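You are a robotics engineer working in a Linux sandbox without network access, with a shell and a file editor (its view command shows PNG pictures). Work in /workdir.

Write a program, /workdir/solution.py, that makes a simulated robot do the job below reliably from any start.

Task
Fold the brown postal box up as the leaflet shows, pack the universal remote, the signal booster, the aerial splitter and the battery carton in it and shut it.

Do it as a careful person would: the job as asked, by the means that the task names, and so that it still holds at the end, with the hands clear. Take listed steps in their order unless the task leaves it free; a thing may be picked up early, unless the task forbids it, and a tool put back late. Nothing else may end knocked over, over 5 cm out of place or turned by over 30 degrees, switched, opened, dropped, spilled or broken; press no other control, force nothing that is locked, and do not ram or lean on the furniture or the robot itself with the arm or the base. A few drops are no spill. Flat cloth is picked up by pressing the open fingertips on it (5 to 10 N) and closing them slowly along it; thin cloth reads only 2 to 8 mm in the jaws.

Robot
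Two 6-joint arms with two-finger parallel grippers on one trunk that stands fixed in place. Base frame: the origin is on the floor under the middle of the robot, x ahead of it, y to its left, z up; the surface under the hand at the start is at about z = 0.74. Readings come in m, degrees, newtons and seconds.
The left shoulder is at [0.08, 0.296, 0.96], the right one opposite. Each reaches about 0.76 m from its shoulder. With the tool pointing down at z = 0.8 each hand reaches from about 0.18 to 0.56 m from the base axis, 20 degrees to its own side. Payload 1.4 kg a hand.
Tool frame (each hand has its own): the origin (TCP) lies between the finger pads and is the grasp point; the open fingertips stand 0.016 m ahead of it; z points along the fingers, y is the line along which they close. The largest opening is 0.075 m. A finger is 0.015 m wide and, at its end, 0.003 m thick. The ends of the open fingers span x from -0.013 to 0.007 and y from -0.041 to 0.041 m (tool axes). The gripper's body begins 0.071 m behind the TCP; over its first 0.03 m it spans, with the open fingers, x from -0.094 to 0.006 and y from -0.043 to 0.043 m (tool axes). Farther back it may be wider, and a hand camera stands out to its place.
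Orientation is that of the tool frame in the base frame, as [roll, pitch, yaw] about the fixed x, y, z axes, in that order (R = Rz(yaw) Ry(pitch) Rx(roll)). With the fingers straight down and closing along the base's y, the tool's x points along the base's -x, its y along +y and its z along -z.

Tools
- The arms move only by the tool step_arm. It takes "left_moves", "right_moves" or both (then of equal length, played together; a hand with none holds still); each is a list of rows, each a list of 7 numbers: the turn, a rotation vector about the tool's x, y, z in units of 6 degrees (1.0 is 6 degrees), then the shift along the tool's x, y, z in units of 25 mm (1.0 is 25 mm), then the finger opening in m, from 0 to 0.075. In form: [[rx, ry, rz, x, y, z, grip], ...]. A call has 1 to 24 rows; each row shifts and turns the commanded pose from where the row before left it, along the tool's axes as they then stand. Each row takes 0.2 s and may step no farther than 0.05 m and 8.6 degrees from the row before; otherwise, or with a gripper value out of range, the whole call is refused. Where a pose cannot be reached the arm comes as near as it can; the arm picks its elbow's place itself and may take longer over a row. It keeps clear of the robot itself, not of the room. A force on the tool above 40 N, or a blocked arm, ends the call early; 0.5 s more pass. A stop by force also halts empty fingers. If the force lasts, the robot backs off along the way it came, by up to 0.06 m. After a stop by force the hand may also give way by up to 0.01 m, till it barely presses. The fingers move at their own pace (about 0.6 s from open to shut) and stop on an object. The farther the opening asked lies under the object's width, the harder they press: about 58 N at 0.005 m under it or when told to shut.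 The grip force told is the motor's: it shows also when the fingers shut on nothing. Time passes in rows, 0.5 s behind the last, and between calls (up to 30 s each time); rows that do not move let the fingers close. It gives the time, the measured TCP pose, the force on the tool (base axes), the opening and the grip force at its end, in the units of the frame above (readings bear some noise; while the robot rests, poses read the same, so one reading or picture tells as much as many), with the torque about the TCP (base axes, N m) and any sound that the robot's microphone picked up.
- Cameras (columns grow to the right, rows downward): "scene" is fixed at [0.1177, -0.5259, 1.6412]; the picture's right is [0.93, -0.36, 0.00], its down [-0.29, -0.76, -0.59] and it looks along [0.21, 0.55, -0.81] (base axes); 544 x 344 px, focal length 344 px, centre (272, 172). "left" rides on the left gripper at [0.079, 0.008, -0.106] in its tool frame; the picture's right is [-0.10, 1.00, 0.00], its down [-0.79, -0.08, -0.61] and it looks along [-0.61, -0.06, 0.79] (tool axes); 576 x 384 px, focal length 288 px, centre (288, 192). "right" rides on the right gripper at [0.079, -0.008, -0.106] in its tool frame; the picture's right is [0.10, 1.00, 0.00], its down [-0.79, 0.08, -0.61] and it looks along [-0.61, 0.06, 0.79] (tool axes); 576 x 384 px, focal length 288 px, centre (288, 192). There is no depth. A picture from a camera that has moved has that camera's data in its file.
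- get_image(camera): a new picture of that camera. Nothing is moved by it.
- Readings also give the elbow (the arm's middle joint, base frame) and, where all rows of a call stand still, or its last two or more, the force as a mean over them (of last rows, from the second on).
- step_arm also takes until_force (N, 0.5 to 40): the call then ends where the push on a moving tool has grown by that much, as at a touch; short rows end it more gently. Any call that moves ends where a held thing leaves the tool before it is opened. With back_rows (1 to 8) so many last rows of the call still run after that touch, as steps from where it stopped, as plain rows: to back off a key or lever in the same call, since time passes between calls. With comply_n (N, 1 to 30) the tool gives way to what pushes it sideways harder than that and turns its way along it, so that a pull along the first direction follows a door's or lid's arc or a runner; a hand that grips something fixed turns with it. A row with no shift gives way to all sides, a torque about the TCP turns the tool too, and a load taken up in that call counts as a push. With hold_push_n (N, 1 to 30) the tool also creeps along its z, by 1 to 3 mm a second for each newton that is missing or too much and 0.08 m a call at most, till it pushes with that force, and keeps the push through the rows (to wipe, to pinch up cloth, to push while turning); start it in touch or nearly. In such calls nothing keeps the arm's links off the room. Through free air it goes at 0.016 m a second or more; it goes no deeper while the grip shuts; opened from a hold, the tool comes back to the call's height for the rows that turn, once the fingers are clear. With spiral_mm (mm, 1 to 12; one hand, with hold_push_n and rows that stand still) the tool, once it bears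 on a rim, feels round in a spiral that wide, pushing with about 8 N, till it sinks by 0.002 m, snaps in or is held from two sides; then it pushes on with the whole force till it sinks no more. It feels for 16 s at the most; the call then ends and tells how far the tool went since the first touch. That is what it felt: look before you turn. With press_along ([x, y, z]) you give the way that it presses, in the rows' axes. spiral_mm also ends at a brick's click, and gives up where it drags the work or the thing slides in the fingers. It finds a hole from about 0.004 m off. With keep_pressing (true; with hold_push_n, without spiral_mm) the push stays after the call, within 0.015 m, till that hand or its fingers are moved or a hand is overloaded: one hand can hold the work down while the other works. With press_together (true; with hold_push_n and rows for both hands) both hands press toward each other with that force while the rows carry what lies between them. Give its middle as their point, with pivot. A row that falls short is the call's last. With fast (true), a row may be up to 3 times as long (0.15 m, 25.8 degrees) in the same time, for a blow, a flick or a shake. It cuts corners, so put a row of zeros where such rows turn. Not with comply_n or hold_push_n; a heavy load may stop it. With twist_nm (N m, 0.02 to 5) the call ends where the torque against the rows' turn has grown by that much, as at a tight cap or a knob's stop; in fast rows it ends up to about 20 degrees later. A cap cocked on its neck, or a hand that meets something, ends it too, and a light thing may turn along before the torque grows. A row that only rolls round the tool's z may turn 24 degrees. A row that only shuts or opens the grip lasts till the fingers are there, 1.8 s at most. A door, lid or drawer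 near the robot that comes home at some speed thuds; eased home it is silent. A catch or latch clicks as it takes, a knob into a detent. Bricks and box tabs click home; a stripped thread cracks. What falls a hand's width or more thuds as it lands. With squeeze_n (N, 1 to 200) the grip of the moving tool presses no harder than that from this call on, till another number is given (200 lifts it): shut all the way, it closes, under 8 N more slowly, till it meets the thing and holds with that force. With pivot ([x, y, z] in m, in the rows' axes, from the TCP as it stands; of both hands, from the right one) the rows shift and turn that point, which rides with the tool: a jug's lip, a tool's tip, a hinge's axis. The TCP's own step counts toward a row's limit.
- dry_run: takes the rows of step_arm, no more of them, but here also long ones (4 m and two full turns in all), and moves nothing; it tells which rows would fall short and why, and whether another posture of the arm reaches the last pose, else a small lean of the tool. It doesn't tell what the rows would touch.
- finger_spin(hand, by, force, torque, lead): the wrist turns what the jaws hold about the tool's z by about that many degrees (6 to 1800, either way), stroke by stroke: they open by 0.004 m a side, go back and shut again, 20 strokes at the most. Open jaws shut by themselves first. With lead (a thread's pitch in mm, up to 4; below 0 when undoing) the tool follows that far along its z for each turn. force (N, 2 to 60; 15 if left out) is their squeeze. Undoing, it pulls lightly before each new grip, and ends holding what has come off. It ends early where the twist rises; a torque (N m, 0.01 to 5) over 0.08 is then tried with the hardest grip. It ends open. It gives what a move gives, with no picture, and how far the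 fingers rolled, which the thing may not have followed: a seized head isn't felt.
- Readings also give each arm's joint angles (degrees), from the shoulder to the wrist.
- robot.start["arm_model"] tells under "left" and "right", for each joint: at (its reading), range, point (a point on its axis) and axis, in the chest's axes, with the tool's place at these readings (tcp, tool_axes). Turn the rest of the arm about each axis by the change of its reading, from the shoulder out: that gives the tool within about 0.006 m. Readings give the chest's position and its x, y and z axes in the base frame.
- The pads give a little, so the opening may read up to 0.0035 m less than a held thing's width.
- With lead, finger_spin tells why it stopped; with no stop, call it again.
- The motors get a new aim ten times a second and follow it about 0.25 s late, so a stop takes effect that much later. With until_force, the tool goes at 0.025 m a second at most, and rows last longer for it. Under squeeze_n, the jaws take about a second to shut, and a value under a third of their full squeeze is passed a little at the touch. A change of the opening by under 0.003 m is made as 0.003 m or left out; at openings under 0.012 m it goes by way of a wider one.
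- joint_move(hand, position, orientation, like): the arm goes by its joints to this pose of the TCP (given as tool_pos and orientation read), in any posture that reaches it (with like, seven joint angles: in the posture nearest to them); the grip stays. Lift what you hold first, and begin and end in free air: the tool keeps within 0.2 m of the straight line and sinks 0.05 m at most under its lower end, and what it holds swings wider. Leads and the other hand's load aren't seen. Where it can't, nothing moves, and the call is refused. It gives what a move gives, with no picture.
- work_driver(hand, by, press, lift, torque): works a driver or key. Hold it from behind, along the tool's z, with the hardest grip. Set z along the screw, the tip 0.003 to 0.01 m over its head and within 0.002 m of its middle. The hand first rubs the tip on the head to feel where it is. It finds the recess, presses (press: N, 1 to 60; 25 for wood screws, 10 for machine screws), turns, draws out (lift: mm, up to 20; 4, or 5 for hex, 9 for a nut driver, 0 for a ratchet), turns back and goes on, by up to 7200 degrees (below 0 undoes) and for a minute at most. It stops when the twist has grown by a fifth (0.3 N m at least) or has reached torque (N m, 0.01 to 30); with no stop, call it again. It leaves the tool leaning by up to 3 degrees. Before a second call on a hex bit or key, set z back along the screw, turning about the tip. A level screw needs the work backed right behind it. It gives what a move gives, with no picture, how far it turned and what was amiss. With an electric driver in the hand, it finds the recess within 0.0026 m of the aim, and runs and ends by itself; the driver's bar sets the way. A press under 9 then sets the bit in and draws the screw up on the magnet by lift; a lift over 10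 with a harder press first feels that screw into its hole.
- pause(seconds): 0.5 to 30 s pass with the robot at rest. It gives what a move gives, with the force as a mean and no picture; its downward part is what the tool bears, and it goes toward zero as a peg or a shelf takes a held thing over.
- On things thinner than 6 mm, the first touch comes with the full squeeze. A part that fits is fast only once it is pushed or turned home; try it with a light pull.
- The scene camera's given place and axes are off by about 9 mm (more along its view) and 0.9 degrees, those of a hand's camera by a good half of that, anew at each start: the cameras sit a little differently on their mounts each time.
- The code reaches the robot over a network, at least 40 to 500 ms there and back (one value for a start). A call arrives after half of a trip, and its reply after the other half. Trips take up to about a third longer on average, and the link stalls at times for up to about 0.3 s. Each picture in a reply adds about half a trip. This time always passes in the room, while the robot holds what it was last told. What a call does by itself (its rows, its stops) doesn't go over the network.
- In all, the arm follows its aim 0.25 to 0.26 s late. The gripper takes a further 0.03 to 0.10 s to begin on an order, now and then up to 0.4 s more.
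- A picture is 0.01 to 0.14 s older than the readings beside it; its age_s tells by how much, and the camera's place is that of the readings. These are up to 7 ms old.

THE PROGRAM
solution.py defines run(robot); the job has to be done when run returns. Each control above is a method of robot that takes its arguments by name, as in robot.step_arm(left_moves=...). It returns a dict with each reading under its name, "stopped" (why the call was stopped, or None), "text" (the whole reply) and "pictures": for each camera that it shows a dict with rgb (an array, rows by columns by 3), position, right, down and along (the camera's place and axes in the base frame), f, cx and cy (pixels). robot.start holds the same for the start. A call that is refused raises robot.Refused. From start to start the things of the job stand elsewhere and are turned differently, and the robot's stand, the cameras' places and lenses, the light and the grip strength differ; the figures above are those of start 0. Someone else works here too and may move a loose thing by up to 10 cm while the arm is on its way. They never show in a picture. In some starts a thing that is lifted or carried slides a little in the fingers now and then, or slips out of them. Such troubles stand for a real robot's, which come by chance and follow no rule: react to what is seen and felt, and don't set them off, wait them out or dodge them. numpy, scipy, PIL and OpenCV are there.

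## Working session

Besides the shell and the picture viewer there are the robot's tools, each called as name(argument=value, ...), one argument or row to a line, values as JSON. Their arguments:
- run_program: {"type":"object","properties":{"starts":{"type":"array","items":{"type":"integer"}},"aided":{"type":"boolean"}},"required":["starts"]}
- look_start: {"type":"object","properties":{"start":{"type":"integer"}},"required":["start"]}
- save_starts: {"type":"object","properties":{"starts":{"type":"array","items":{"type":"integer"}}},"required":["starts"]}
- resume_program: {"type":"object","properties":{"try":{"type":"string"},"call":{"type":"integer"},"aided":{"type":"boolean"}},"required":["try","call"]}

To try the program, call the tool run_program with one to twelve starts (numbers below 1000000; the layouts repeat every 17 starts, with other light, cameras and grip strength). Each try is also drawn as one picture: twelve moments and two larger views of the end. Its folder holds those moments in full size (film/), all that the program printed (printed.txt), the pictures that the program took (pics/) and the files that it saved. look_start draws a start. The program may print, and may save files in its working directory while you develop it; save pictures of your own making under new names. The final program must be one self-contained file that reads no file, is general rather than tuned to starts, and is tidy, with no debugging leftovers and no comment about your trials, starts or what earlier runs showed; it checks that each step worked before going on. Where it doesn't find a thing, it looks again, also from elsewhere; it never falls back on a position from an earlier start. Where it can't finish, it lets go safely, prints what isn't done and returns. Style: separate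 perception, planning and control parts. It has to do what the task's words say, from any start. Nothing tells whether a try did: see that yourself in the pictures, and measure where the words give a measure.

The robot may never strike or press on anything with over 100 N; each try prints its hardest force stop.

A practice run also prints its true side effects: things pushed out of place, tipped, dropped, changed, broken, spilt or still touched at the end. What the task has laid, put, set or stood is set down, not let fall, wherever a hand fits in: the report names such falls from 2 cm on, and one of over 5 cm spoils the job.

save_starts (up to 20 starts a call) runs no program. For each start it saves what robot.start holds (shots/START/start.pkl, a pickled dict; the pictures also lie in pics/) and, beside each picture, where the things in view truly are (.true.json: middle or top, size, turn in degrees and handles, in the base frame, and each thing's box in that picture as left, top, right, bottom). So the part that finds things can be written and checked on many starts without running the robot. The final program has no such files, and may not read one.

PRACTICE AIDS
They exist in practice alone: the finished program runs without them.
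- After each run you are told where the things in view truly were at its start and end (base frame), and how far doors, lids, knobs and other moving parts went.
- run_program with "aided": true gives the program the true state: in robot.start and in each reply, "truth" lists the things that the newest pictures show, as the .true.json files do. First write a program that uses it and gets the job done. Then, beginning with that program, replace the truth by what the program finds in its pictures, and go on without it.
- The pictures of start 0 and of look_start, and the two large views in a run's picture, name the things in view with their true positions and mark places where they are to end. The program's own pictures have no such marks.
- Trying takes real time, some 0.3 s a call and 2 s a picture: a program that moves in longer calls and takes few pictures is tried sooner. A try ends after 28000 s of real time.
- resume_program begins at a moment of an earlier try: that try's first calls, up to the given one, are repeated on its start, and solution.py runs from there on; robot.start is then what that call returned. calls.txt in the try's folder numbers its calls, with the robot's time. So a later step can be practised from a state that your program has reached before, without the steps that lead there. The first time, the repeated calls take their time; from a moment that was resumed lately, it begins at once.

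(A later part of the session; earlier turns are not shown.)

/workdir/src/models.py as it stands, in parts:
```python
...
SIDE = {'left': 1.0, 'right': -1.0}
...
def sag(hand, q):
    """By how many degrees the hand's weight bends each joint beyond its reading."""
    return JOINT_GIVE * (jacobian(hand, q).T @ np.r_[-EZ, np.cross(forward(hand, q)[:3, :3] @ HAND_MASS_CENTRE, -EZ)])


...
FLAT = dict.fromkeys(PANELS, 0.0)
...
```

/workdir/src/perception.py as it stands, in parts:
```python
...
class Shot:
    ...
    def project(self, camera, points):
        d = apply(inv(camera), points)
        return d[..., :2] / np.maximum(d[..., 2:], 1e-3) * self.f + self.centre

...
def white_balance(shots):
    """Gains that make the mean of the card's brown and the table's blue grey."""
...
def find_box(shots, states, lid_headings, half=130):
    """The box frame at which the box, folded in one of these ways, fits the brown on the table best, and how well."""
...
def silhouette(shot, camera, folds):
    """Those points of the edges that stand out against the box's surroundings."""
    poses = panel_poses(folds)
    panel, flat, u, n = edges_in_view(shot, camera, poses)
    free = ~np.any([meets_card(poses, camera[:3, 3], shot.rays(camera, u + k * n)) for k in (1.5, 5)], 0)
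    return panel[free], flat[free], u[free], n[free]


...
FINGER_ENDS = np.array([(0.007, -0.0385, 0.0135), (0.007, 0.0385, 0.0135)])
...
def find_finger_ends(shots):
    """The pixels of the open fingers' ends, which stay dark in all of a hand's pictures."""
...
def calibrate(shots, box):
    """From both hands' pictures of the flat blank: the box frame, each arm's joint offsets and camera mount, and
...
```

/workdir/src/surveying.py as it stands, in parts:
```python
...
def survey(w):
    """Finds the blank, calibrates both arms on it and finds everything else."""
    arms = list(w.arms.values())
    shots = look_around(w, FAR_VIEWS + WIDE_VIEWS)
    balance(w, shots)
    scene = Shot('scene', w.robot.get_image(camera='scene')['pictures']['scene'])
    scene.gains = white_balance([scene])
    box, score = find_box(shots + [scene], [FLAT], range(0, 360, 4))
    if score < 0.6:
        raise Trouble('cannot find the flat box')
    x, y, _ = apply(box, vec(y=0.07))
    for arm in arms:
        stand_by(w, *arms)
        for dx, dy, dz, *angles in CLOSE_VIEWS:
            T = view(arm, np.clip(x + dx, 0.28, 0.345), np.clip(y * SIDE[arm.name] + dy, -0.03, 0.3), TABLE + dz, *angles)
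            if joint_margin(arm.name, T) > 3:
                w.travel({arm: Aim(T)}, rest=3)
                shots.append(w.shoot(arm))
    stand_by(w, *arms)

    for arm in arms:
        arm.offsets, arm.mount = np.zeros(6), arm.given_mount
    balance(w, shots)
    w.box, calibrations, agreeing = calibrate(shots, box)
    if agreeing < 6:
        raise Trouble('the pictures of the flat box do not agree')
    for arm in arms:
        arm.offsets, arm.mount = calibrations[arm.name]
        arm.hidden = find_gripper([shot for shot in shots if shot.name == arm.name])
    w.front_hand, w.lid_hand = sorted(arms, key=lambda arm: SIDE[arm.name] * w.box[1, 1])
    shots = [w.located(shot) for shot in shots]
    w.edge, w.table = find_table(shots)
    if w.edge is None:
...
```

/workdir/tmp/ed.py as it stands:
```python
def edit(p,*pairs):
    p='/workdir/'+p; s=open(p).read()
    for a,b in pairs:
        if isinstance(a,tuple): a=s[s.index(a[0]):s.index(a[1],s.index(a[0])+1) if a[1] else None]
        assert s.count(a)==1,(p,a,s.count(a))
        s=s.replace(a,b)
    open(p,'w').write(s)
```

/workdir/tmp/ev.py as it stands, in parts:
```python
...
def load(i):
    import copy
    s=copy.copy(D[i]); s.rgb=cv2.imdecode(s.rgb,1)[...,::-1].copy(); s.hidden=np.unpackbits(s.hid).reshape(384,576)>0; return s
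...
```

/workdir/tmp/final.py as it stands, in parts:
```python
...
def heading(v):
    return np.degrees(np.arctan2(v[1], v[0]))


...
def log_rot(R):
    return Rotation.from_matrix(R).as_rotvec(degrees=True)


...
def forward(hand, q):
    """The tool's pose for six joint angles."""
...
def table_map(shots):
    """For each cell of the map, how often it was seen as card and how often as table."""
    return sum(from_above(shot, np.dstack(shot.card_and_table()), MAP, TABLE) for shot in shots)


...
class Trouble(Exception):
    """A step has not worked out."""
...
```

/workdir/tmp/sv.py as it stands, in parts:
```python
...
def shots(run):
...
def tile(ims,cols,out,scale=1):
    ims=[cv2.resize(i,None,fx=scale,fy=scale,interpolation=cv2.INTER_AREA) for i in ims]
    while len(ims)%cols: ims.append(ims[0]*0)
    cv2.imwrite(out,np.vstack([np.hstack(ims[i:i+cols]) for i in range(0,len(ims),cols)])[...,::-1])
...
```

```bash
cd /workdir && cat tmp/sv.py && cat dev/wrap.py && cat src/control.py
```

```text
import sys; sys.path.insert(0,'/workdir/src')
from job import *
import os
if os.path.exists("/workdir/tmp/v.png"): os.remove("/workdir/tmp/v.png")
import pickle
np.set_printoptions(precision=1,suppress=True,linewidth=200)
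def shots(run):
    S={s.n:s for s in pickle.load(open(f'/workdir/runs/{run}/shots.pkl','rb'))}
    for s in S.values():
        if s.rgb.ndim==1: s.rgb=cv2.imdecode(s.rgb,1)[...,::-1].copy()
    try: W=state(run,max(pickle.load(open(f'/workdir/runs/{run}/states.pkl','rb'))))
    except Exception: W=None
    for s in S.values():
        if not hasattr(s,'hidden') and s.name in SIDE: s.hidden=filled_in(W.arms[s.name].hidden)
    return S
def state(run,k):
    return pickle.loads(pickle.load(open(f'/workdir/runs/{run}/states.pkl','rb'))[k][1])
def tile(ims,cols,out,scale=1):
    ims=[cv2.resize(i,None,fx=scale,fy=scale,interpolation=cv2.INTER_AREA) for i in ims]
    while len(ims)%cols: ims.append(ims[0]*0)
    cv2.imwrite(out,np.vstack([np.hstack(ims[i:i+cols]) for i in range(0,len(ims),cols)])[...,::-1])
if __name__=='__main__':
    ims=[]
    for a in sys.argv[3:]:
        run,ns=a.split(':'); S=shots(run)
        for n in ns.split(','):
            im=S[int(n)].rgb.copy(); cv2.putText(im,f'{run[4:]} {n}',(5,18),0,.6,(255,255,0),2); ims.append(im)
    tile(ims,int(sys.argv[1]),'/workdir/tmp/v.png',float(sys.argv[2]))
"""Development wrapper: logs truth against what the program measures, saves states for resuming."""
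import sys; sys.path.insert(0,'/workdir/src')
import pickle, traceback, time
from job import *
import control, job
np.set_printoptions(precision=1,suppress=True,linewidth=200)
NAMES={'inner wall':'inner','wall top':'rim','lid flap':'flap','front wall':'front','lid':'lid','back wall':'back'}
LOG=open('log.txt','w'); SHOTS=[]; STATES={}; TRACE={}; TRACE_KEYS=[]
def log(*a): print(*a,file=LOG,flush=True)
class Spy:
    def __init__(s,robot,base): s.r=robot; s.base=base; s.start=robot.start; s.Refused=robot.Refused; s.truth={}; s.w=None; s.t=0; s.fresh={}; s.fmax=0
    @property
    def n(s): return s.r._n-1+s.base
    def __getattr__(s,k):
        f=getattr(s.r,k)
        def call(**kw):
            w=s.w
            if w is not None and s.t:
                pass
            r=f(**kw); s.t=r.get('time',s.t)
            if r.get('truth'): s.fresh={t['name']:t for t in r['truth']}; s.truth.update(s.fresh)
            if k=='joint_move': log(f'  [{s.n}] ANCHOR',kw['hand'],(np.array(r[kw['hand']+'_tool_pos'])-kw['position'])*1000)
            if k=='step_arm':
                who=[x.name for x in traceback.extract_stack()[:-1] if 'src/' in x.filename and x.name not in('play','move','travel','<lambda>','run_there')][-2:]
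                txt=''
                for h in SIDE:
                    if h+'_moves' in kw: txt+=' %s p%s F%s o%.1f'%(h[0],(np.array(r[h+'_tool_pos'])-[0,0,.74])*1000,np.array(r[h+'_wrist_force']).round(),r[h+'_opening']*1000)+(' G%.0f'%r[h+'_grasp_force'] if r[h+'_opening']>.001 and r[h+'_grasp_force']>2 else '')
                if 'click' in r['text']: txt+=' CLICK*%d'%r['text'].count('click')
                if TRACE and any(k_ in '/'.join(who) for k_ in TRACE):
                    cam=TRACE[[k_ for k_ in TRACE if k_ in '/'.join(who)][0]]
                    q=s.r.get_image(camera=cam); s.fresh={t['name']:t for t in q['truth']}; s.truth.update(s.fresh)
                    txt+=' >> '+fs(true_folds(w),TRACE_KEYS or None)
                    sh=Shot(cam,q['pictures'][cam]); sh.n=s.n; SHOTS.append(sh)
                log(f'  [{s.n}] t{s.t:.0f}','/'.join(who),len(kw.get('left_moves') or kw['right_moves']),txt,r['stopped'] or '',r.get('sound') or '', re.search(r'.*out of reach.*',r['text']).group(0)[:300] if 'out of reach' in r['text'] else '')
            return r
        return call
def true_folds(w,fresh=True):
    T=w.robot.fresh if fresh else w.robot.truth; out={}; far='left' if np.linalg.det(w.box)>0 else 'right'
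    for k,t in T.items():
        if 'now' not in t: continue
        k=k.replace('brown postal box ',''); a,_,b=k.partition(' ')
        out[(b.replace('lid ','')+('-' if a==far else '+')) if a in('left','right') else NAMES.get(k,k)]=t['now']
    return out
def true_box(w):
    t=w.robot.truth.get('brown postal box')
    return t and box_frame(*t['centre'][:2],t['yaw']+90)
def fs(d,keys=None): return ' '.join('%s=%.0f'%(k.replace('front ','f').replace('back ','b'),v) for k,v in d.items() if abs(v)>1 and (keys is None or k in keys))
_look=Workplace.look
def look(w,arm,*a,**k):
    before=(w.box,dict(w.folds),dict(w.doubts))
    try: return _look(w,arm,*a,**k)
    finally:
        f=w.fit; tb=true_box(w); txt=''
        if tb is not None and hasattr(w,'gauge'):
            e=inv(w.gauge@tb)@w.box; txt='boxerr %s %.1f'%(e[:2,3]/MM,heading(e[:,0]))
        tf=true_folds(w); bad={k:w.folds[k] for k in tf if abs(tf[k]-w.folds[k])>5}
        log(f'  [{w.robot.n}] LOOK {arm.name[0]} sup {f.support} ag {f.against} shift',arm.shift/MM,'dbox',(inv(before[0])@w.box)[:2,3]/MM,txt,'| true',fs(tf),'| off',{k:round(v) for k,v in bad.items()})
        SHOTS[-1].ctx=before; SHOTS[-1].args=(a,k); SHOTS[-1].tf=tf
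Workplace.look=look
_shoot=Rig.shoot
def shoot(w,arm):
    s=_shoot(w,arm); s.cam0=s.camera; s.n=w.robot.n; s.truth=w.robot.fresh; SHOTS.append(s); return s
Rig.shoot=shoot
import handling
_sight=handling.sight
def sight(w,arm,name,*a):
    s=_sight(w,arm,name,*a); t=w.robot.truth.get(name)
    txt='none' if s is None else 'q%.1f ov%.2f sh%.2f moved %s'%(s.quality,s.overlap,s.share,(s.place[:2,3]-w.places[name][:2,3])/MM)
    if s is not None and t: txt+=' err %s'%((s.place[:3,3]-apply(w.gauge,t['centre']))[:2]/MM)
    log(f'  [{w.robot.n}] SIGHT {arm.name[0]} {name}',txt); return s
handling.sight=sight
def save(w,key):
    r=w.robot; w.robot=None; f=getattr(w,'fit',None); w.fit=None
    STATES[key]=(r.n,pickle.dumps(w)); w.robot=r; w.fit=f
    pickle.dump(STATES,open('states.pkl','wb'))
def restore(robot,folder,key):
    n,blob=pickle.load(open(f'/workdir/runs/{folder}/states.pkl','rb'))[key]
    w=pickle.loads(blob); [a.__dict__.setdefault('adrift',False) for a in w.arms.values()]; w.robot=Spy(robot,0); w.robot.base=n-w.robot.n; w.robot.w=w
    return w
def fresh(robot):
    w=Workplace(Spy(robot,0)); w.robot.w=w; return w
def report(w,tag):
    tb=true_box(w); txt=''
    if tb is not None and w.box is not None:
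        if not hasattr(w,'gauge'): w.gauge=w.box@inv(tb)
        txt='box(%.0f,%.0f,%.0f) '%(*w.box[:2,3]/MM,heading(w.box[:,1]))+fs(true_folds(w,False))
        for n in w.packed:
            t=w.robot.truth[n]; txt+=' %s%s/%.0f'%(n[-4:],apply(inv(tb),t['centre'])/MM,wrap(t['yaw']-heading(tb[:,0]),90))
    log(f'== [{w.robot.n}] t{w.robot.t:.0f} {tag}:',txt)
    return txt
def dump():
    for s in SHOTS:
        s.__dict__.pop('card_and_background',None)
        if s.rgb.ndim==3: s.rgb=cv2.imencode('.jpg',s.rgb[...,::-1],[cv2.IMWRITE_JPEG_QUALITY,97,cv2.IMWRITE_JPEG_SAMPLING_FACTOR,cv2.IMWRITE_JPEG_SAMPLING_FACTOR_444])[1].ravel()
    pickle.dump(SHOTS,open('shots.pkl','wb'))
def _print(*a):
    e=sys.exc_info()[1]
    where=[(x.name,x.lineno) for x in traceback.extract_tb(e.__traceback__)[2:-1]] if e else ''
    log('TROUBLE',*a,where); NOTES.append('[%d] %s'%(W[0].robot.n,str(a[0])[:110]))
job.print=_print; NOTES=[]; W=[None]
def steps(w,first=0,last=99):
    k=first; W[0]=w; txt=''
    try:
        for k,step in list(enumerate(STEPS))[first:last+1]:
            save(w,k); ok=carry_out(w,*step); txt=report(w,f'{k} {step[0]}')
            if not ok: print('FAILED',k,NOTES); return
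        save(w,k+1); print('OK',k,NOTES,fs(true_folds(w,False)))
    except Exception as e:
        print('CRASH',k,repr(e),NOTES,[(x.name,x.lineno) for x in traceback.extract_tb(e.__traceback__)[1:]]); traceback.print_exc(file=LOG)
    finally: dump()
def adopt(robot,folder,key,call):
    """State of step `key`, but the robot is at a later call (hands in free air)."""
    w=restore(robot,folder,key); w.robot.base=call-(w.robot.n-w.robot.base); W[0]=w
    for a in w.arms.values():
        a.update(robot.start); a.commanded=a.read; a.grip=a.opening if a.opening>.001 else 0; w.anchor(a)
    return w
from perception import *

# ======================================================================================================================
# Control
# ======================================================================================================================


class Trouble(Exception):
    """A step has not worked out."""


class Aim:
    """A wanted tool pose in the base frame, with the opening and the force that a point of the tool is to exert."""

    def __init__(self, T, grip=None, force=(0, 0, 0), point=TIP):
        self.T, self.grip, self.force, self.point = T, grip, np.array(force, float), point


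class Arm:
    """One arm's readings, its calibration, and the pose that it was last told."""

    def __init__(self, name, start):
        self.name = name
        self.update(start)
        self.commanded, self.grip, self.adrift = self.read, OPEN, False
        self.given_mount = self.mount = inv(self.read) @ Shot(name, start['pictures'][name]).camera
        self.offsets, self.gains, self.hidden = np.zeros(6), np.ones(3), None
        self.shift, self.twist = vec(), np.eye(3)

    def update(self, reading):
        own = {key[len(self.name) + 1:]: value for key, value in reading.items() if key.startswith(self.name)}
        self.read = pose(own['tool_pos'], Rotation.from_euler('xyz', own['orientation'], degrees=True).as_matrix())
        self.joints = inverse(self.name, self.read)
        if self.joints is None:
            self.joints = np.delete(own['joint angles'], 2)
        self.opening, self.force = own['opening'], np.array(own.get('mean force', own['wrist_force']))

    def modelled(self, joints):
        return forward(self.name, joints + self.offsets + sag(self.name, joints))

    def pose(self):
        """Where the tool truly is: by the calibration, and by what the last look has added to it."""
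        T = self.modelled(self.joints)
        return pose(T[:3, 3] + self.shift, self.twist @ T[:3, :3])

    def command(self, aim):
        """The pose to command so that the soft joints put the tool at the aim and exert its force there."""
        T = pose(aim.T[:3, 3] - self.shift, self.twist.T @ aim.T[:3, :3])
        q = inverse(self.name, T)
        if q is None:
            raise Trouble(f'the {self.name} arm cannot reach {T[:3, 3].round(2)}')
        torque = jacobian(self.name, q).T @ np.r_[aim.force, np.cross(T[:3, :3] @ aim.point, aim.force)]
        q = q - self.offsets - sag(self.name, q) + np.degrees(torque / JOINT_STIFFNESS)
        return forward(self.name, np.clip(q, JOINT_LIMITS[:, 0] + 1.5, JOINT_LIMITS[:, 1] - 1.5))

    def within_reach(self, T):
        """The pose, moved toward the shoulder if the arm would have to stretch out for it."""
        out = unit((T[:3, 3] - shoulder(self.name)) * [1, 1, 0])
        for nearer in (shifted(T, -back * out) for back in np.arange(0, 0.15, 0.01)):
            q = inverse(self.name, nearer)
            if q is not None and q[2] > JOINT_LIMITS[2, 0] + 12:
                return nearer
        return T

    def track(self, aims, step, by_joints):
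        """The rows' poses and openings that lead through the aims."""
        rows, last, grip = [], self.commanded, self.grip
        for aim in aims if isinstance(aims, list) else [aims]:
            T, before, grip = self.command(aim), grip, grip if aim.grip is None else aim.grip
            a, b = inverse(self.name, last), inverse(self.name, T)
            if b is None:
                raise Trouble(f'the {self.name} arm cannot reach {T[:3, 3].round(2)}')
            for count in range(1, 200):
                shares = np.arange(count + 1) / count
                way = [forward(self.name, a + t * (b - a)) if by_joints and a is not None else blend(last, T, t)
                       for t in shares]
                if all(distance <= step and angle <= 8 for distance, angle in map(gap, way, way[1:])):
                    break
            rows += [(P, before + t * (grip - before) if grip else 0) for P, t in zip(way[1:], shares[1:])]
            last = T
        return rows

    def row(self, T, grip):
        """The step_arm row toward a pose."""
        distance, angle = gap(self.commanded, T)
        T = blend(self.commanded, T, 1 / max(1, distance / 0.049, angle / 8.5))
        D = inv(self.commanded) @ T
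        self.commanded, self.grip = T, float(np.clip(grip, 0, OPEN))
        return [*(log_rot(D[:3, :3]) / 6).tolist(), *(D[:3, 3] / 0.025).tolist(), self.grip]


class Rig:
    """The robot: moves both arms and takes pictures."""

    def __init__(self, robot):
        self.robot = robot
        self.arms = {name: Arm(name, robot.start) for name in SIDE}
        self.clicks, self.carrying, self.grasp = 0, None, None

    def other(self, arm):
        return self.arms['left' if arm.name == 'right' else 'right']

    def note(self, reading):
        self.clicks += reading['text'].count('click')
        for arm in self.arms.values():
            arm.update(reading)
        return reading

    def play(self, tracks, **options):
        """Plays {arm: [(pose, opening), ...]}, a row for each."""
        count = max(len(track) for track in tracks.values())
        tracks = {arm: track + track[-1:] * (count - len(track)) for arm, track in tracks.items()}
        done = 0
        while done < count:
            rows = {arm.name + '_moves': [arm.row(*row) for row in track[done:done + 24]] for arm, track in tracks.items()}
            reading = self.note(self.robot.step_arm(**rows, **options))
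            short = re.search(r'(left|right) hand out of reach.*?row (\d+).*?short by ([\d.]+) m and ([\d.]+)', reading['text'])
            if reading['stopped']:
                for arm in self.arms.values():      # a stop leaves both arms where they are, so both are led on again
                    tracks.setdefault(arm, [(arm.commanded, arm.grip)] * count)
                    arm.commanded, arm.adrift = arm.read, True
                if 'held thing' not in reading['stopped']:
                    raise Trouble(reading['stopped'])
                if self.carrying:
                    raise Trouble(f'the {self.carrying} slipped out of the fingers')
                row = re.search(r'row (\d+)', reading['stopped'])
                done = min(done + max(1, int(row.group(1)) - 1 if row else 1), count - 1)
            elif short:
                done += int(short.group(2))
                for arm, track in tracks.items():
                    arm.commanded, arm.adrift = track[done - 1][0], True
                if float(short.group(3)) > 0.006 or float(short.group(4)) > 3:
                    self.arms[short.group(1)].commanded = self.arms[short.group(1)].read
                    raise Trouble(f'the {short.group(1)} arm cannot take a pose')
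            else:
                done += 24

    def anchor(self, arm):
        """After a stop the rows go on from a pose that is only roughly known; a move by the joints sets it anew."""
        T = arm.commanded
        angles = Rotation.from_matrix(T[:3, :3]).as_euler('xyz', degrees=True)
        try:
            self.note(self.robot.joint_move(hand=arm.name, position=T[:3, 3].tolist(), orientation=angles.tolist(),
                                            like=np.insert(arm.joints, 2, 0).tolist()))
            arm.adrift = False
        except self.robot.Refused:
            pass

    def move(self, plans, step=0.03, rest=0, by_joints=False, **options):
        """Leads each arm through its aims, at most `step` a row, and stays for `rest` rows."""
        tracks = {arm: arm.track(aims, step, by_joints) for arm, aims in plans.items()}
        self.play({arm: rows + rows[-1:] * rest for arm, rows in tracks.items()}, **options)

    def travel(self, plans, rest=0):
        """A longer move through free air."""
        for arm in plans:
            arm.shift, arm.twist = vec(), np.eye(3)
        self.move(plans, step=0.045, rest=rest, by_joints=True)
        for arm in plans:
            if arm.adrift:
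                self.anchor(arm)

    def rise(self, *arms, height=0.11):
        poses = {arm: arm.pose() for arm in arms}
        self.move({arm: Aim(arm.within_reach(shifted(T, vec(z=max(0, TABLE + height - T[2, 3]))))) for arm, T in poses.items()})

    def withdraw(self):
        """Loosens the jaws and draws each hand back along its fingers, wherever a step has left it."""
        self.play({arm: [(arm.commanded, arm.opening + 0.012 * (arm.opening > 0.001))] * 3 for arm in self.arms.values()})
        low = [arm for arm in self.arms.values() if arm.pose()[2, 3] < TABLE + 0.19]
        if low:
            self.move({arm: Aim(arm.within_reach(arm.pose() @ pose(vec(z=-0.05), np.eye(3)))) for arm in low},
                      step=0.012, squeeze_n=200)

    def shoot(self, arm):
        shot = Shot(arm.name, self.robot.get_image(camera=arm.name)['pictures'][arm.name], arm.given_mount)
        if shot.joints is None:
            shot.joints = arm.joints
        arm.joints = shot.joints
        return self.located(shot)

    def located(self, shot):
        """The shot with its camera's pose and colours by the calibration."""
        arm = self.arms[shot.name]
        shot.camera, shot.gains = arm.modelled(shot.joints) @ arm.mount, arm.gains
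        if arm.hidden is not None:
            shot.hidden = arm.hidden if arm.opening > OPEN - 0.004 else filled_in(arm.hidden)
        return shot


class Workplace(Rig):
    """The robot with what it knows of the table, the box and the things."""

    def __init__(self, robot):
        super().__init__(robot)
        self.box = self.front_hand = self.lid_hand = self.far_place = self.near_place = None
        self.edge = self.table = self.leaflet = None
        self.folds, self.doubts = dict(FLAT), dict(FLAT)
        self.places, self.packed = {}, []

    def expect(self, angles, doubt):
        self.folds.update(angles)
        self.doubts.update(dict.fromkeys(angles, doubt))

    def aim(self, place, R, point=TIP, grip=None, force=(0, 0, 0)):
        """Puts a point of the tool at a place of the box frame (mm), with the tool's axes R in that frame."""
        handed = np.array([1, np.linalg.det(self.box).round(), 1])
        return Aim(self.box @ pose(np.asarray(place) * MM - R @ point, R * handed), grip, self.box[:3, :3] @ force,
                   point * handed)

    def look(self, arm, guesses=({},), slide=(0.003, 1.0), leeway=0.6):
        """Brings the box's place, its folds and the arm's pose up to date by a picture from that hand."""
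        shot, reaches = self.shoot(arm), (36, 28, 20, 10, 5, 3) if slide[0] > 0.005 else (20, 10, 5, 3)
        fit = max((OutlineFit(shot, shot.camera, self.box, {**self.folds, **guess}, self.doubts, slide, (0.0015, 0.4),
                              reaches) for guess in guesses), key=lambda fit: fit.merit)
        self.fit = fit
        if fit.against > max(15, leeway * fit.support):
            raise Trouble('the box is not where, or not as, it was last seen')
        if fit.support >= 12:
            seen, modelled = fit.camera @ inv(arm.mount), shot.camera @ inv(arm.mount)
            arm.shift, arm.twist = seen[:3, 3] - modelled[:3, 3], seen[:3, :3] @ modelled[:3, :3].T
            self.box, self.folds, shot.camera = fit.box, fit.folds, fit.camera
            self.doubts = {name: doubt and max(doubt, 1.5) for name, doubt in fit.doubts.items()}
        return shot
```

```bash
cd /workdir && cat > tmp/cal.py <<'EOF'
import sys; sys.path.insert(0,'/workdir/tmp')
from sv import *
import perception
run=sys.argv[1]
S=pickle.load(open(f'/workdir/runs/{run}/shots.pkl','rb'))
for s in S:
    if s.rgb.ndim==1: s.rgb=cv2.imdecode(s.rgb,1)[...,::-1].copy()
print(len(S),[(s.n,s.name[0]) for s in S[:24]])
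S=S[:int(sys.argv[2]) if len(sys.argv)>2 else 20]
for s in S: s.camera=s.cam0; s.gains=np.ones(3)
for h in SIDE:
    g=white_balance([s for s in S if s.name==h]); print(h,g.round(3).tolist())
    for s in S:
        if s.name==h: s.gains=g
box,score=find_box(S[:6],[FLAT],range(0,360,4)); print(box[:2,3]/MM,heading(box[:,1]),score, np.linalg.det(box))
for h in SIDE:
    own=[s for s in S if s.name==h]
    print(h,find_finger_ends(own).tolist(),own[0].project(own[0].given_mount,FINGER_ENDS).tolist())
fitsall=[]
O=perception.OutlineFit
class Spy(O):
    def __init__(s,*a): O.__init__(s,*a); fitsall.append(s)
perception.OutlineFit=Spy
b,c,agree=perception.calibrate(S,box); print(agree,b[:2,3]/MM,heading(b[:,1]))
for h in SIDE:
    o,m=c[h]; D=inv([s for s in S if s.name==h][0].given_mount)@m
    print(h,o,D[:3,3]/MM,log_rot(D[:3,:3]))
ims=[]
for k,s in enumerate(S):
    f0,f=fitsall[k],fitsall[len(S)+k]
    cam=inv(b)@forward(s.name,s.joints+sag(s.name,s.joints)+c[s.name][0])@c[s.name][1]
    print(k,s.name[0],f0.support,f0.against,'|',f.support,f.against,'gap %.1f %.1f'%(gap(f.camera,cam)[0]/MM,gap(f.camera,cam)[1]))
    card,bg=s.card_and_background
    im=s.rgb.copy(); im[card]=im[card]*.5+[100,0,0]; im[bg]=im[bg]*.5+[0,100,0]
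    _,_,u,_=silhouette(s,f.camera,FLAT)
    for p in u: cv2.circle(im,tuple(p.round().astype(int)),1,(255,255,0),-1)
    cv2.putText(im,f'{k} {s.name}',(5,25),0,.9,(255,255,255),2); ims.append(im)
tile(ims,5,'/workdir/tmp/v.png',0.6)
EOF
python tmp/cal.py 067_start35
```

```text
80 [(2, 'l'), (3, 'r'), (5, 'l'), (6, 'r'), (8, 'l'), (9, 'r'), (16, 'l'), (18, 'l'), (20, 'l'), (22, 'l'), (24, 'l'), (26, 'l'), (28, 'l'), (32, 'r'), (34, 'r'), (36, 'r'), (38, 'r'), (40, 'r'), (42, 'r'), (44, 'r'), (50, 'l'), (51, 'r'), (53, 'l'), (54, 'r')]
left [1.039, 0.986, 0.974]
right [1.014, 0.991, 0.993]
[310. -46.] 72.0 0.92647921890165 -0.9999999999999999
left [[221.7298387096774, 155.25], [375.4669540229885, 140.75]] [[210.4349279730941, 164.70699156251592], [368.7413990380213, 151.39505965182144]]
right [[211.4622093023256, 150.0], [374.6974299065421, 165.0]] [[206.99464731467475, 152.71445079599954], [365.7723173002408, 166.4127540545853]]
0 [313.4 -63.5] 69.56274393983549
left [-0.6 -2.6  2.3 -2.3 -1.   1.9] [-2.7  5.3 -4.3] [-0.1 -0.7  0.2]
right [ 1.5  1.8 -3.9  5.   4.1 -0.5] [-3.4  1.4  4. ] [ 0.4  0.1 -0.2]
0 l 46 15 | 50 12 gap 9.0 1.7
1 r 35 21 | 34 31 gap 6.3 2.4
2 l 43 7 | 46 11 gap 16.6 2.7
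3 r 31 27 | 36 24 gap 2.8 3.0
4 l 60 85 | 63 98 gap 17.2 3.0
5 r 65 59 | 64 61 gap 20.0 0.7
6 l 40 77 | 33 78 gap 7.3 1.4
7 l 72 85 | 75 88 gap 11.8 0.4
8 l 71 72 | 79 71 gap 2.3 0.7
9 l 32 51 | 33 41 gap 7.4 2.0
10 l 55 42 | 57 42 gap 5.0 0.9
11 l 40 51 | 40 51 gap 7.4 0.7
12 l 55 57 | 54 62 gap 7.7 0.9
13 r 35 82 | 40 79 gap 14.9 3.4
14 r 59 58 | 55 58 gap 11.8 1.1
15 r 59 90 | 47 96 gap 6.2 1.4
16 r 43 44 | 41 55 gap 7.3 1.7
17 r 53 32 | 65 35 gap 17.2 2.0
18 r 74 53 | 63 55 gap 23.4 0.8
19 r 56 41 | 62 44 gap 6.7 0.4
```

```bash
cd /workdir && cat > tmp/cal2.py <<'EOF'
import sys; sys.path.insert(0,'/workdir/tmp')
from sv import *
import glob,time
for run in sys.argv[1:]:
    S=pickle.load(open(f'/workdir/runs/{run}/shots.pkl','rb'))[:20]
    for s in S:
        if s.rgb.ndim==1: s.rgb=cv2.imdecode(s.rgb,1)[...,::-1].copy()
        s.camera=s.cam0; s.gains=np.ones(3)
    for h in SIDE:
        g=white_balance([s for s in S if s.name==h])
        for s in S:
            if s.name==h: s.gains=g
    box,score=find_box(S[:6],[FLAT],range(0,360,4))
    b2,s2=find_box(S[:6],[FLAT],heading(box[:,1])+180+np.arange(-20,21,4))
    b3,s3=find_box(S[:6],[FLAT],np.r_[heading(box[:,1])+np.arange(32,150,4),heading(box[:,1])-np.arange(32,150,4)])
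    t=time.time(); r=[calibrate(S,b)[2] for b in (box,b2)]
    print(run,'%.0f %.3f | %.0f %.3f | %.0f %.3f'%(heading(box[:,1]),score,heading(b2[:,1]),s2,heading(b3[:,1]),s3),r,'%.1fs'%(time.time()-t))
    if run.endswith('35'):
        card,table=np.moveaxis(table_map(S[:6]),-1,0); e=(np.clip(card-table,-1,1)*127+128).astype(np.uint8)
        cv2.imwrite('/workdir/tmp/v.png',cv2.resize(e[::-1,::-1],None,fx=1.5,fy=1.5))
EOF
python tmp/cal2.py 067_start35 067_start33 067_start26 067_start34 067_start36 067_start37 067_start44 067_start47
```

```text
067_start35 72 0.926 | -104 0.886 | -76 0.658 [0, 10] 11.1s
067_start33 -60 1.019 | 120 1.010 | -92 0.692 [10, 0] 10.8s
067_start26 -104 0.991 | 80 0.960 | -72 0.656 [9, 0] 10.9s
067_start34 -84 1.054 | 96 0.953 | -52 0.683 [10, 0] 10.2s
067_start36 -104 1.018 | 80 0.976 | -136 0.788 [0, 0] 10.1s
067_start37 -128 1.050 | 52 0.964 | -96 0.722 [10, 0] 10.3s
067_start44 60 1.011 | -120 0.998 | 92 0.664 [8, 0] 10.8s
067_start47 -76 0.992 | 104 0.967 | 136 0.628 [7, 0] 11.8s
```

```bash
cd /workdir && python tmp/cal.py 067_start36 && grep -n "^==\|TROUBLE" runs/067_start36/log.txt | head -3 | cut -c1-200
```

```text
89 [(2, 'l'), (3, 'r'), (5, 'l'), (6, 'r'), (8, 'l'), (9, 'r'), (16, 'l'), (18, 'l'), (20, 'l'), (22, 'l'), (24, 'l'), (28, 'r'), (30, 'r'), (32, 'r'), (34, 'r'), (36, 'r'), (38, 'r'), (40, 'r'), (45, 'r'), (51, 'r'), (54, 'r'), (60, 'r'), (64, 'l'), (66, 'l')]
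left [0.965, 0.965, 1.072]
right [0.939, 0.97, 1.098]
[499. -16.] -104.0 1.0176046074080967 1.0
left [[211.035, 162.0], [365.00131578947367, 148.75]] [[206.67477758847673, 165.29306227138383], [364.6554479299091, 151.42732308416186]]
right [[235.41145833333334, 135.5], [362.2895569620253, 169.5]] [[209.90071425863385, 153.19498419083945], [368.3816688139375, 166.08803418893447]]
0 [479.9 -32.3] -108.10900110426913
left [ 2.4 -0.3  0.   0.3  2.   0.5] [-3.3  0.4 -4.1] [-0.6  0.8  0.1]
right [-0.5  1.9  2.2 -1.7  1.5 12.2] [-18.    9.8 -23.9] [ 0.5  5.2 -7.7]
0 l 105 0 | 107 0 gap 3.5 0.4
1 r 165 0 | 163 0 gap 8.4 0.2
2 l 85 0 | 83 0 gap 4.6 0.7
3 r 139 0 | 131 0 gap 16.8 0.2
4 l 52 0 | 50 0 gap 0.7 0.4
5 r 139 0 | 143 0 gap 15.2 0.7
6 l 132 0 | 132 0 gap 2.9 0.9
7 l 199 0 | 200 0 gap 0.6 0.2
8 l 158 1 | 158 2 gap 0.8 0.2
9 l 193 0 | 193 0 gap 1.8 0.5
10 l 118 0 | 120 0 gap 1.2 0.2
11 r 148 0 | 147 0 gap 7.1 0.8
12 r 197 0 | 197 0 gap 11.1 0.3
13 r 215 1 | 216 1 gap 8.3 0.1
14 r 173 0 | 174 0 gap 6.1 0.3
15 r 157 1 | 156 1 gap 13.7 0.4
16 r 153 1 | 155 1 gap 16.4 0.5
17 r 187 2 | 187 2 gap 14.2 0.1
18 r 167 1 | 166 1 gap 5.1 0.1
19 r 12 130 | 4 166 gap 2.9 0.3
24:== [42] t55 0 looking the table over: box(484,-27,-108) 
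67:== [84] t128 1 raising the far side: box(348,51,-90) bear-=-20 side-=85 fear-=-22
101:== [117] t183 2 raising the near side: box(401,8,-89) fear+=-33 bear+=-33 side+=87 bear-=-20 side-=85 fear-=-22
```

View /workdir/tmp/v.png

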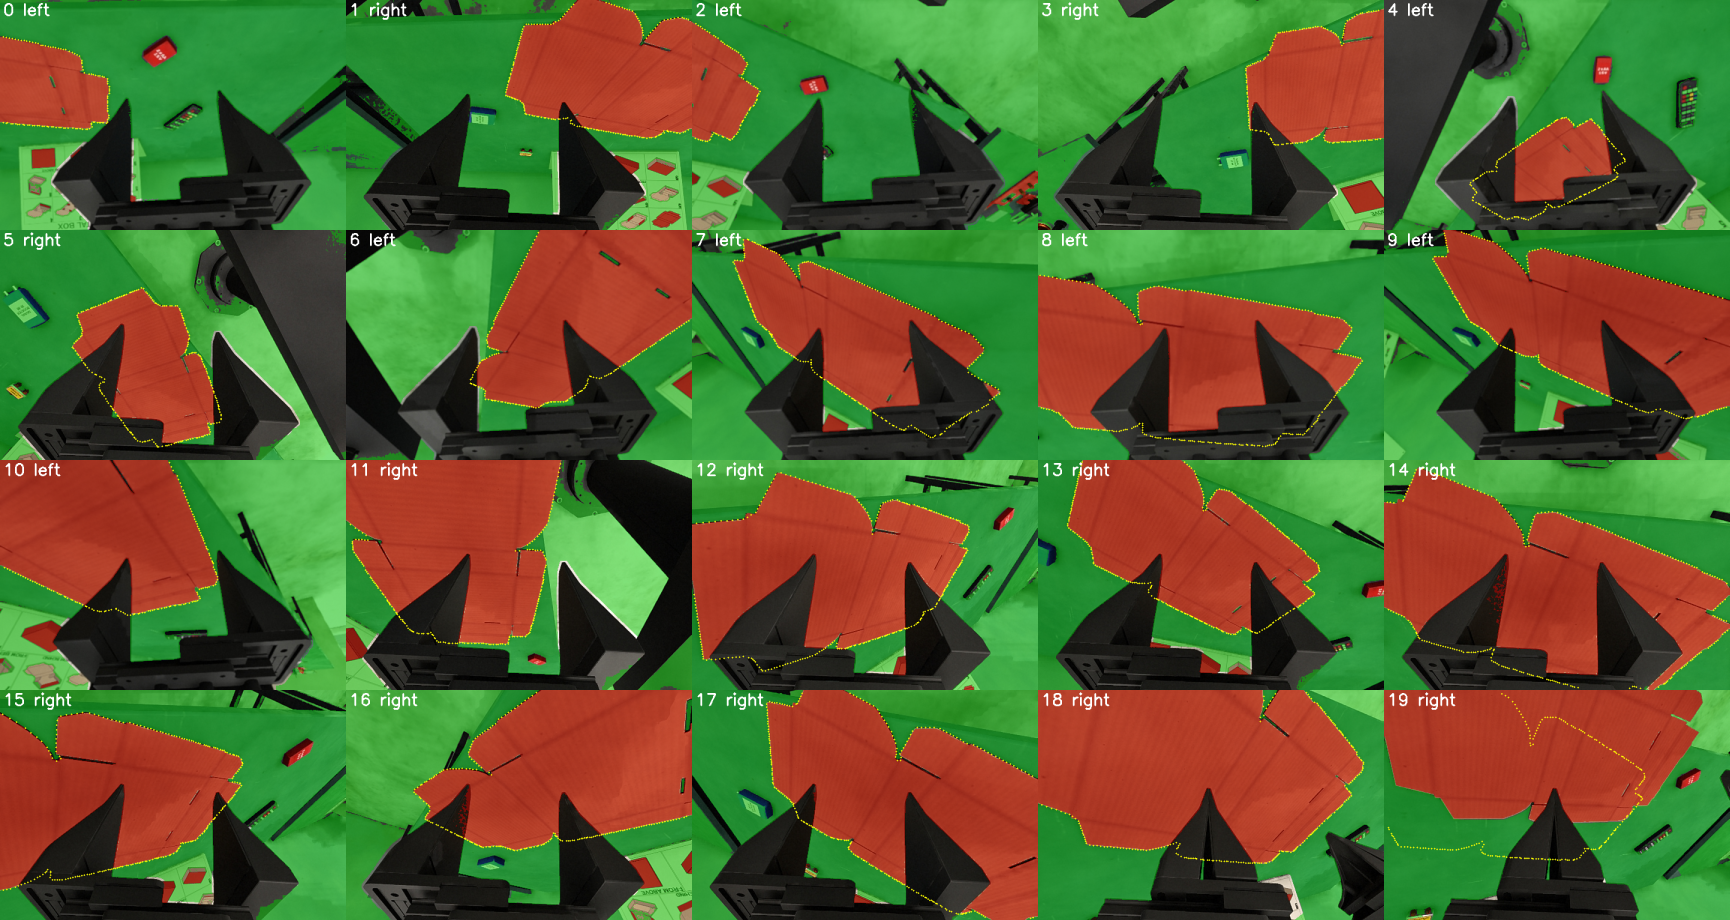

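```bash
cd /workdir && cat tmp/ed.py | head -30 && python - <<'EOF'
import sys; sys.path.insert(0,'tmp')
from ed import edit
edit('src/surveying.py',
("""        raise Trouble('cannot find the flat box')
""","""        raise Trouble('cannot find the flat box')
    reversed_box, _ = find_box(shots + [scene], [FLAT], heading(-box[:, 1]) + np.arange(-20, 21, 4))
"""),
("""    w.box, calibrations, agreeing = calibrate(shots, box)
""","""    results = [calibrate(shots, guess) for guess in (box, reversed_box)]      # from afar its two ends look alike
    w.box, calibrations, agreeing = max(results, key=lambda result: result[2])
"""))
EOF
cat src/job.py; cat src/handling.py; cat dev/full.py
```

```text
def edit(p,*pairs):
    p='/workdir/'+p; s=open(p).read()
    for a,b in pairs:
        if isinstance(a,tuple): a=s[s.index(a[0]):s.index(a[1],s.index(a[0])+1) if a[1] else None]
        assert s.count(a)==1,(p,a,s.count(a))
        s=s.replace(a,b)
    open(p,'w').write(s)
from folding import *

# ======================================================================================================================
# The job
# ======================================================================================================================

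ATTEMPTS = 4


def settle(w, *places):
    """Clears the way through these places and slides the box to the first of them."""
    zone = swept_zone([w.box, *places])
    for name in in_the_way(w, zone):
        set_aside(w, name, zone)
        stand_by(w, *w.arms.values())
    bring_box(w, places[0])


def far_side(w):
    settle(w, w.far_place, w.near_place)
    raise_side(w, -1)


def at_near_place(step, *arguments):
    def run_there(w):
        settle(w, w.near_place)
        step(w, *arguments)
    return run_there


def side_states(s):
    return [{named('side', s): side, named('front ear', s): ear, named('back ear', s): ear}
            for side, ear in ((0, 0), (12, 0), (30, 0), (55, 0), (84, -33))]


def ear_states(s, end):
    return [{named('side', s): 84, ear_name(s, end): angle} for angle in (-33, 0, 25, 55, 88)]


def panel_states(name):
    return [{name: angle} for angle in (0, 12, 35, 62, 92)]


# What is done, how, and the states in which a mishap may leave the folds.
STEPS = [('looking the table over', survey, None),
         ('raising the far side', far_side, side_states(-1)),
         ('raising the near side', at_near_place(raise_side, 1), side_states(1)),
         *(('folding an ear in', at_near_place(fold_ear, s, end), ear_states(s, end)) for end in (-1, 1) for s in (-1, 1)),
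         ('squaring the sides', at_near_place(square_sides), [{'side+': 82, 'side-': 82}]),
         ('folding and locking the front wall', at_near_place(fold_front), FRONT_STATES),
         ("folding the lid's near wing", at_near_place(fold_wing, 1), panel_states('wing+')),
         ("folding the lid's far wing", at_near_place(fold_wing, -1), panel_states('wing-')),
         ("folding the lid's flap", at_near_place(fold_flap), panel_states('flap')),
         *((f'packing the {name}', partial(pack, name=name), [{}]) for name in THINGS),
         ('shutting the lid', at_near_place(shut_lid), LID_STATES)]


def free_hands(w):
    """Puts back what a hand still holds and takes both hands clear of the work."""
    if w.carrying and holds(w):
        set_down(w, w.places[w.carrying])
    w.carrying = None
    w.withdraw()
    w.rise(*w.arms.values(), height=0.16)
    stand_by(w, *w.arms.values())


def carry_out(w, text, step, states):
    """Does a step, after a mishap once more from a fresh look. Returns whether it is done."""
    for attempt in range(ATTEMPTS):
        try:
            if attempt and states:
                find_box_again(w, states)
            step(w)
            return True
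        except (Trouble, w.robot.Refused) as trouble:
            print(f'{text}: {trouble}')
        for _ in range(3):
            try:
                free_hands(w)
                break
            except (Trouble, w.robot.Refused) as trouble:
                print(f'freeing the hands: {trouble}')
    return False


def run(robot):
    w = Workplace(robot)
    for k, step in enumerate(STEPS):
        if not carry_out(w, *step):
            print('Not done:', '; '.join(text for text, _, _ in STEPS[k:]))
            return
    print('The box is folded, packed and shut.')
from surveying import *

# ======================================================================================================================
# Steps: moving and packing the things
# ======================================================================================================================

CARRY = 0.068
TRIES = 8


def nearest_arm(w, place):
    return w.arms['left' if place[1, 3] > 0 else 'right']


def sight(w, arm, name):
    """A sighting of a thing from where the hand is, turned the way round in which it was last known, or None."""
    seen = find_thing(w.shoot(arm), name, arm.hidden, TABLE + CARD * MM * on_card(w, w.places[name]))
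    if seen is None or seen.quality < 1.5:
        return None
    if seen.place[:, 0] @ w.places[name][:, 0] < 0:
        seen.place = seen.place @ pose(vec(), rot(EZ, 180))
    return seen


def locate(w, name):
    """Looks at a thing from close by, searching for it if it is not where it was."""
    for height, turn in ((0.13, 0), (0.17, 25), (0.13, -25), (0.2, 0)):
        if name not in w.places:
            search(w, [name])
        arm = nearest_arm(w, w.places[name])
        stand_by(w, w.other(arm))
        w.rise(arm)
        reach(w, arm, Aim(viewpoint(arm, w.places[name], height, turn), OPEN), rest=3)
        seen = sight(w, arm, name)
        if seen is None:
            del w.places[name]
            continue
        w.places[name] = seen.place
        if seen.overlap > (0.8 if seen.quality > 10 else 0.6) and seen.share > 0.6:
            return
    if name not in w.places:
        raise Trouble(f'cannot see the {name} from close by')


def let_go(w, arm, opening):
    """Opens the jaws under the gentle squeeze, and only then lifts that limit."""
    w.carrying = None
    w.play({arm: [(arm.commanded, opening)] * 4})
    w.play({arm: [(arm.commanded, opening)]}, squeeze_n=200)


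def pick_up(w, name, grasp):
    """Returns whether the thing was where it had been seen and is now held."""
    arm, thing, place = grasp.arm, THINGS[name], w.places[name]
    stand_by(w, w.other(arm))
    reach(w, arm, Aim(grasp.at(place, 0.09), OPEN))
    w.move({arm: Aim(grasp.at(place, 0.045))}, rest=3)
    seen = sight(w, arm, name)
    if seen is None:
        return False
    if gap(seen.place, place)[0] > 0.015 or gap(seen.place, place)[1] > 12:
        w.places[name] = seen.place
        return False
    if seen.share > 0.7 and seen.overlap > 0.85:
        place = seen.place
    w.move({arm: [Aim(grasp.at(place, 0.03), grasp.opening), Aim(grasp.at(place))]}, step=0.01, rest=2)
    w.move({arm: Aim(grasp.at(place), 0)}, rest=3, squeeze_n=thing.squeeze)
    if not -0.006 < arm.opening - thing.size[1] < 0.004:
        let_go(w, arm, grasp.opening)
        return False
    w.carrying, w.grasp, w.places[name] = name, grasp, place
    w.move({arm: Aim(grasp.at(place, 0.015))}, step=0.01)
    grasp.askew = 0
    return True


def holds(w):
    return w.grasp.arm.opening > THINGS[w.carrying].size[1] - 0.007


def carry(w, arm, goal, height):
    """Carries the held thing at a height to above a tool pose, straight in and out where that is far off."""
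    start = arm.pose()
    way = [start, drawn_in(arm, start), drawn_in(arm, goal), goal] if gap(start, goal)[0] > 0.15 else [start, goal]
    w.move({arm: [Aim(shifted(T, vec(z=goal[2, 3] + height - T[2, 3]))) for T in way]}, step=0.035, rest=2)
    if not holds(w):
        raise Trouble(f'the {w.carrying} slipped out of the fingers')


def set_down(w, goal):
    """Carries the held thing to a place on the table and leaves it there."""
    name, grasp, arm = w.carrying, w.grasp, w.grasp.arm
    carry(w, arm, grasp.at(goal), 0.035 if w.folds == FLAT else CARRY)
    w.move({arm: Aim(grasp.at(goal, -0.001))}, step=0.01, rest=2)
    let_go(w, arm, THINGS[name].size[1] + 0.016)
    w.places[name] = goal
    w.move({arm: Aim(grasp.at(goal, CARRY))})


def fetch(w, name):
    """Draws a thing that is beyond any grasp nearer with a shut finger."""
    arm = nearest_arm(w, w.places[name])
    plan = plan_fetch(w, arm, name)
    if plan is None:
        raise Trouble(f'the {name} is out of reach')
    T, out, push = plan
    reach(w, arm, Aim(shifted(T, vec(z=0.045)), 0))
    w.move({arm: [Aim(T), Aim(T, force=-push * EZ)]}, step=0.008, rest=2)
    w.move({arm: [Aim(shifted(T, -d * out), force=-push * (EZ + 0.4 * out)) for d in np.arange(0.01, 0.145, 0.01)]}, rest=1)
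    w.move({arm: [Aim(shifted(T, vec(z=z) - d * out)) for d, z in ((0.14, 0), (0.135, 0.02), (0.135, 0.1))]})
    w.places[name] = shifted(w.places[name], -0.11 * out)


def set_aside(w, name, zone):
    """Moves a thing to a free place outside the zone, from which it can be packed."""
    for _ in range(TRIES):
        locate(w, name)
        grasp = plan_grasp(w, name)
        if grasp is None:
            fetch(w, name)
            continue
        goal = parking_place(w, name, grasp, zone)
        if goal is None:
            raise Trouble(f'there is no room to put the {name} aside')
        if pick_up(w, name, grasp):
            set_down(w, goal)
            return
    raise Trouble(f'cannot take hold of the {name}')


def put_in_box(w, name, grasp):
    arm, thing = grasp.arm, THINGS[name]

    def at(aside, height):
        return grasp.at(slot(w, name, grasp.turn, aside), height)

    carry(w, arm, at(thing.nudge, 0), CARRY)
    w.look(arm)
    way = ((thing.nudge, CARRY), (thing.nudge, 0.004), (-thing.nudge / 2, 0.002), (0, -0.001))
    w.move({arm: [Aim(at(*row)) for row in way]}, step=0.01, rest=2)
    let_go(w, arm, thing.size[1] + 0.005)
    w.places[name] = slot(w, name, grasp.turn)
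    w.move({arm: [Aim(at(0, 0.03)), Aim(at(0, 0.06))]}, step=0.012)
    w.move({arm: Aim(at(0, 0.1), OPEN)}, rest=2)
    seen = sight(w, arm, name)
    if seen is None or not in_box(w, name, seen.place):
        raise Trouble(f'the {name} is not seen to lie in the box')
    w.places[name] = seen.place
    w.packed.append(name)


def pack(w, name):
    for _ in range(TRIES):
        locate(w, name)
        if in_box(w, name, w.places[name]):
            w.packed.append(name)
            return
        grasp = plan_grasp(w, name, packing_tilts(w, name))
        if grasp is None and plan_grasp(w, name) is None:
            fetch(w, name)
        elif grasp is None:
            set_aside(w, name, work_zone(w.box))
        elif pick_up(w, name, grasp):
            put_in_box(w, name, grasp)
            return
    raise Trouble(f'cannot take hold of the {name}')
import sys; sys.path.insert(0,'/workdir/dev')
from wrap import *
def run(robot):
    steps(fresh(robot))
```

```bash
cd /workdir && cp dev/full.py solution.py
cp -r src backup/src_068
```

```text
(no output)
```

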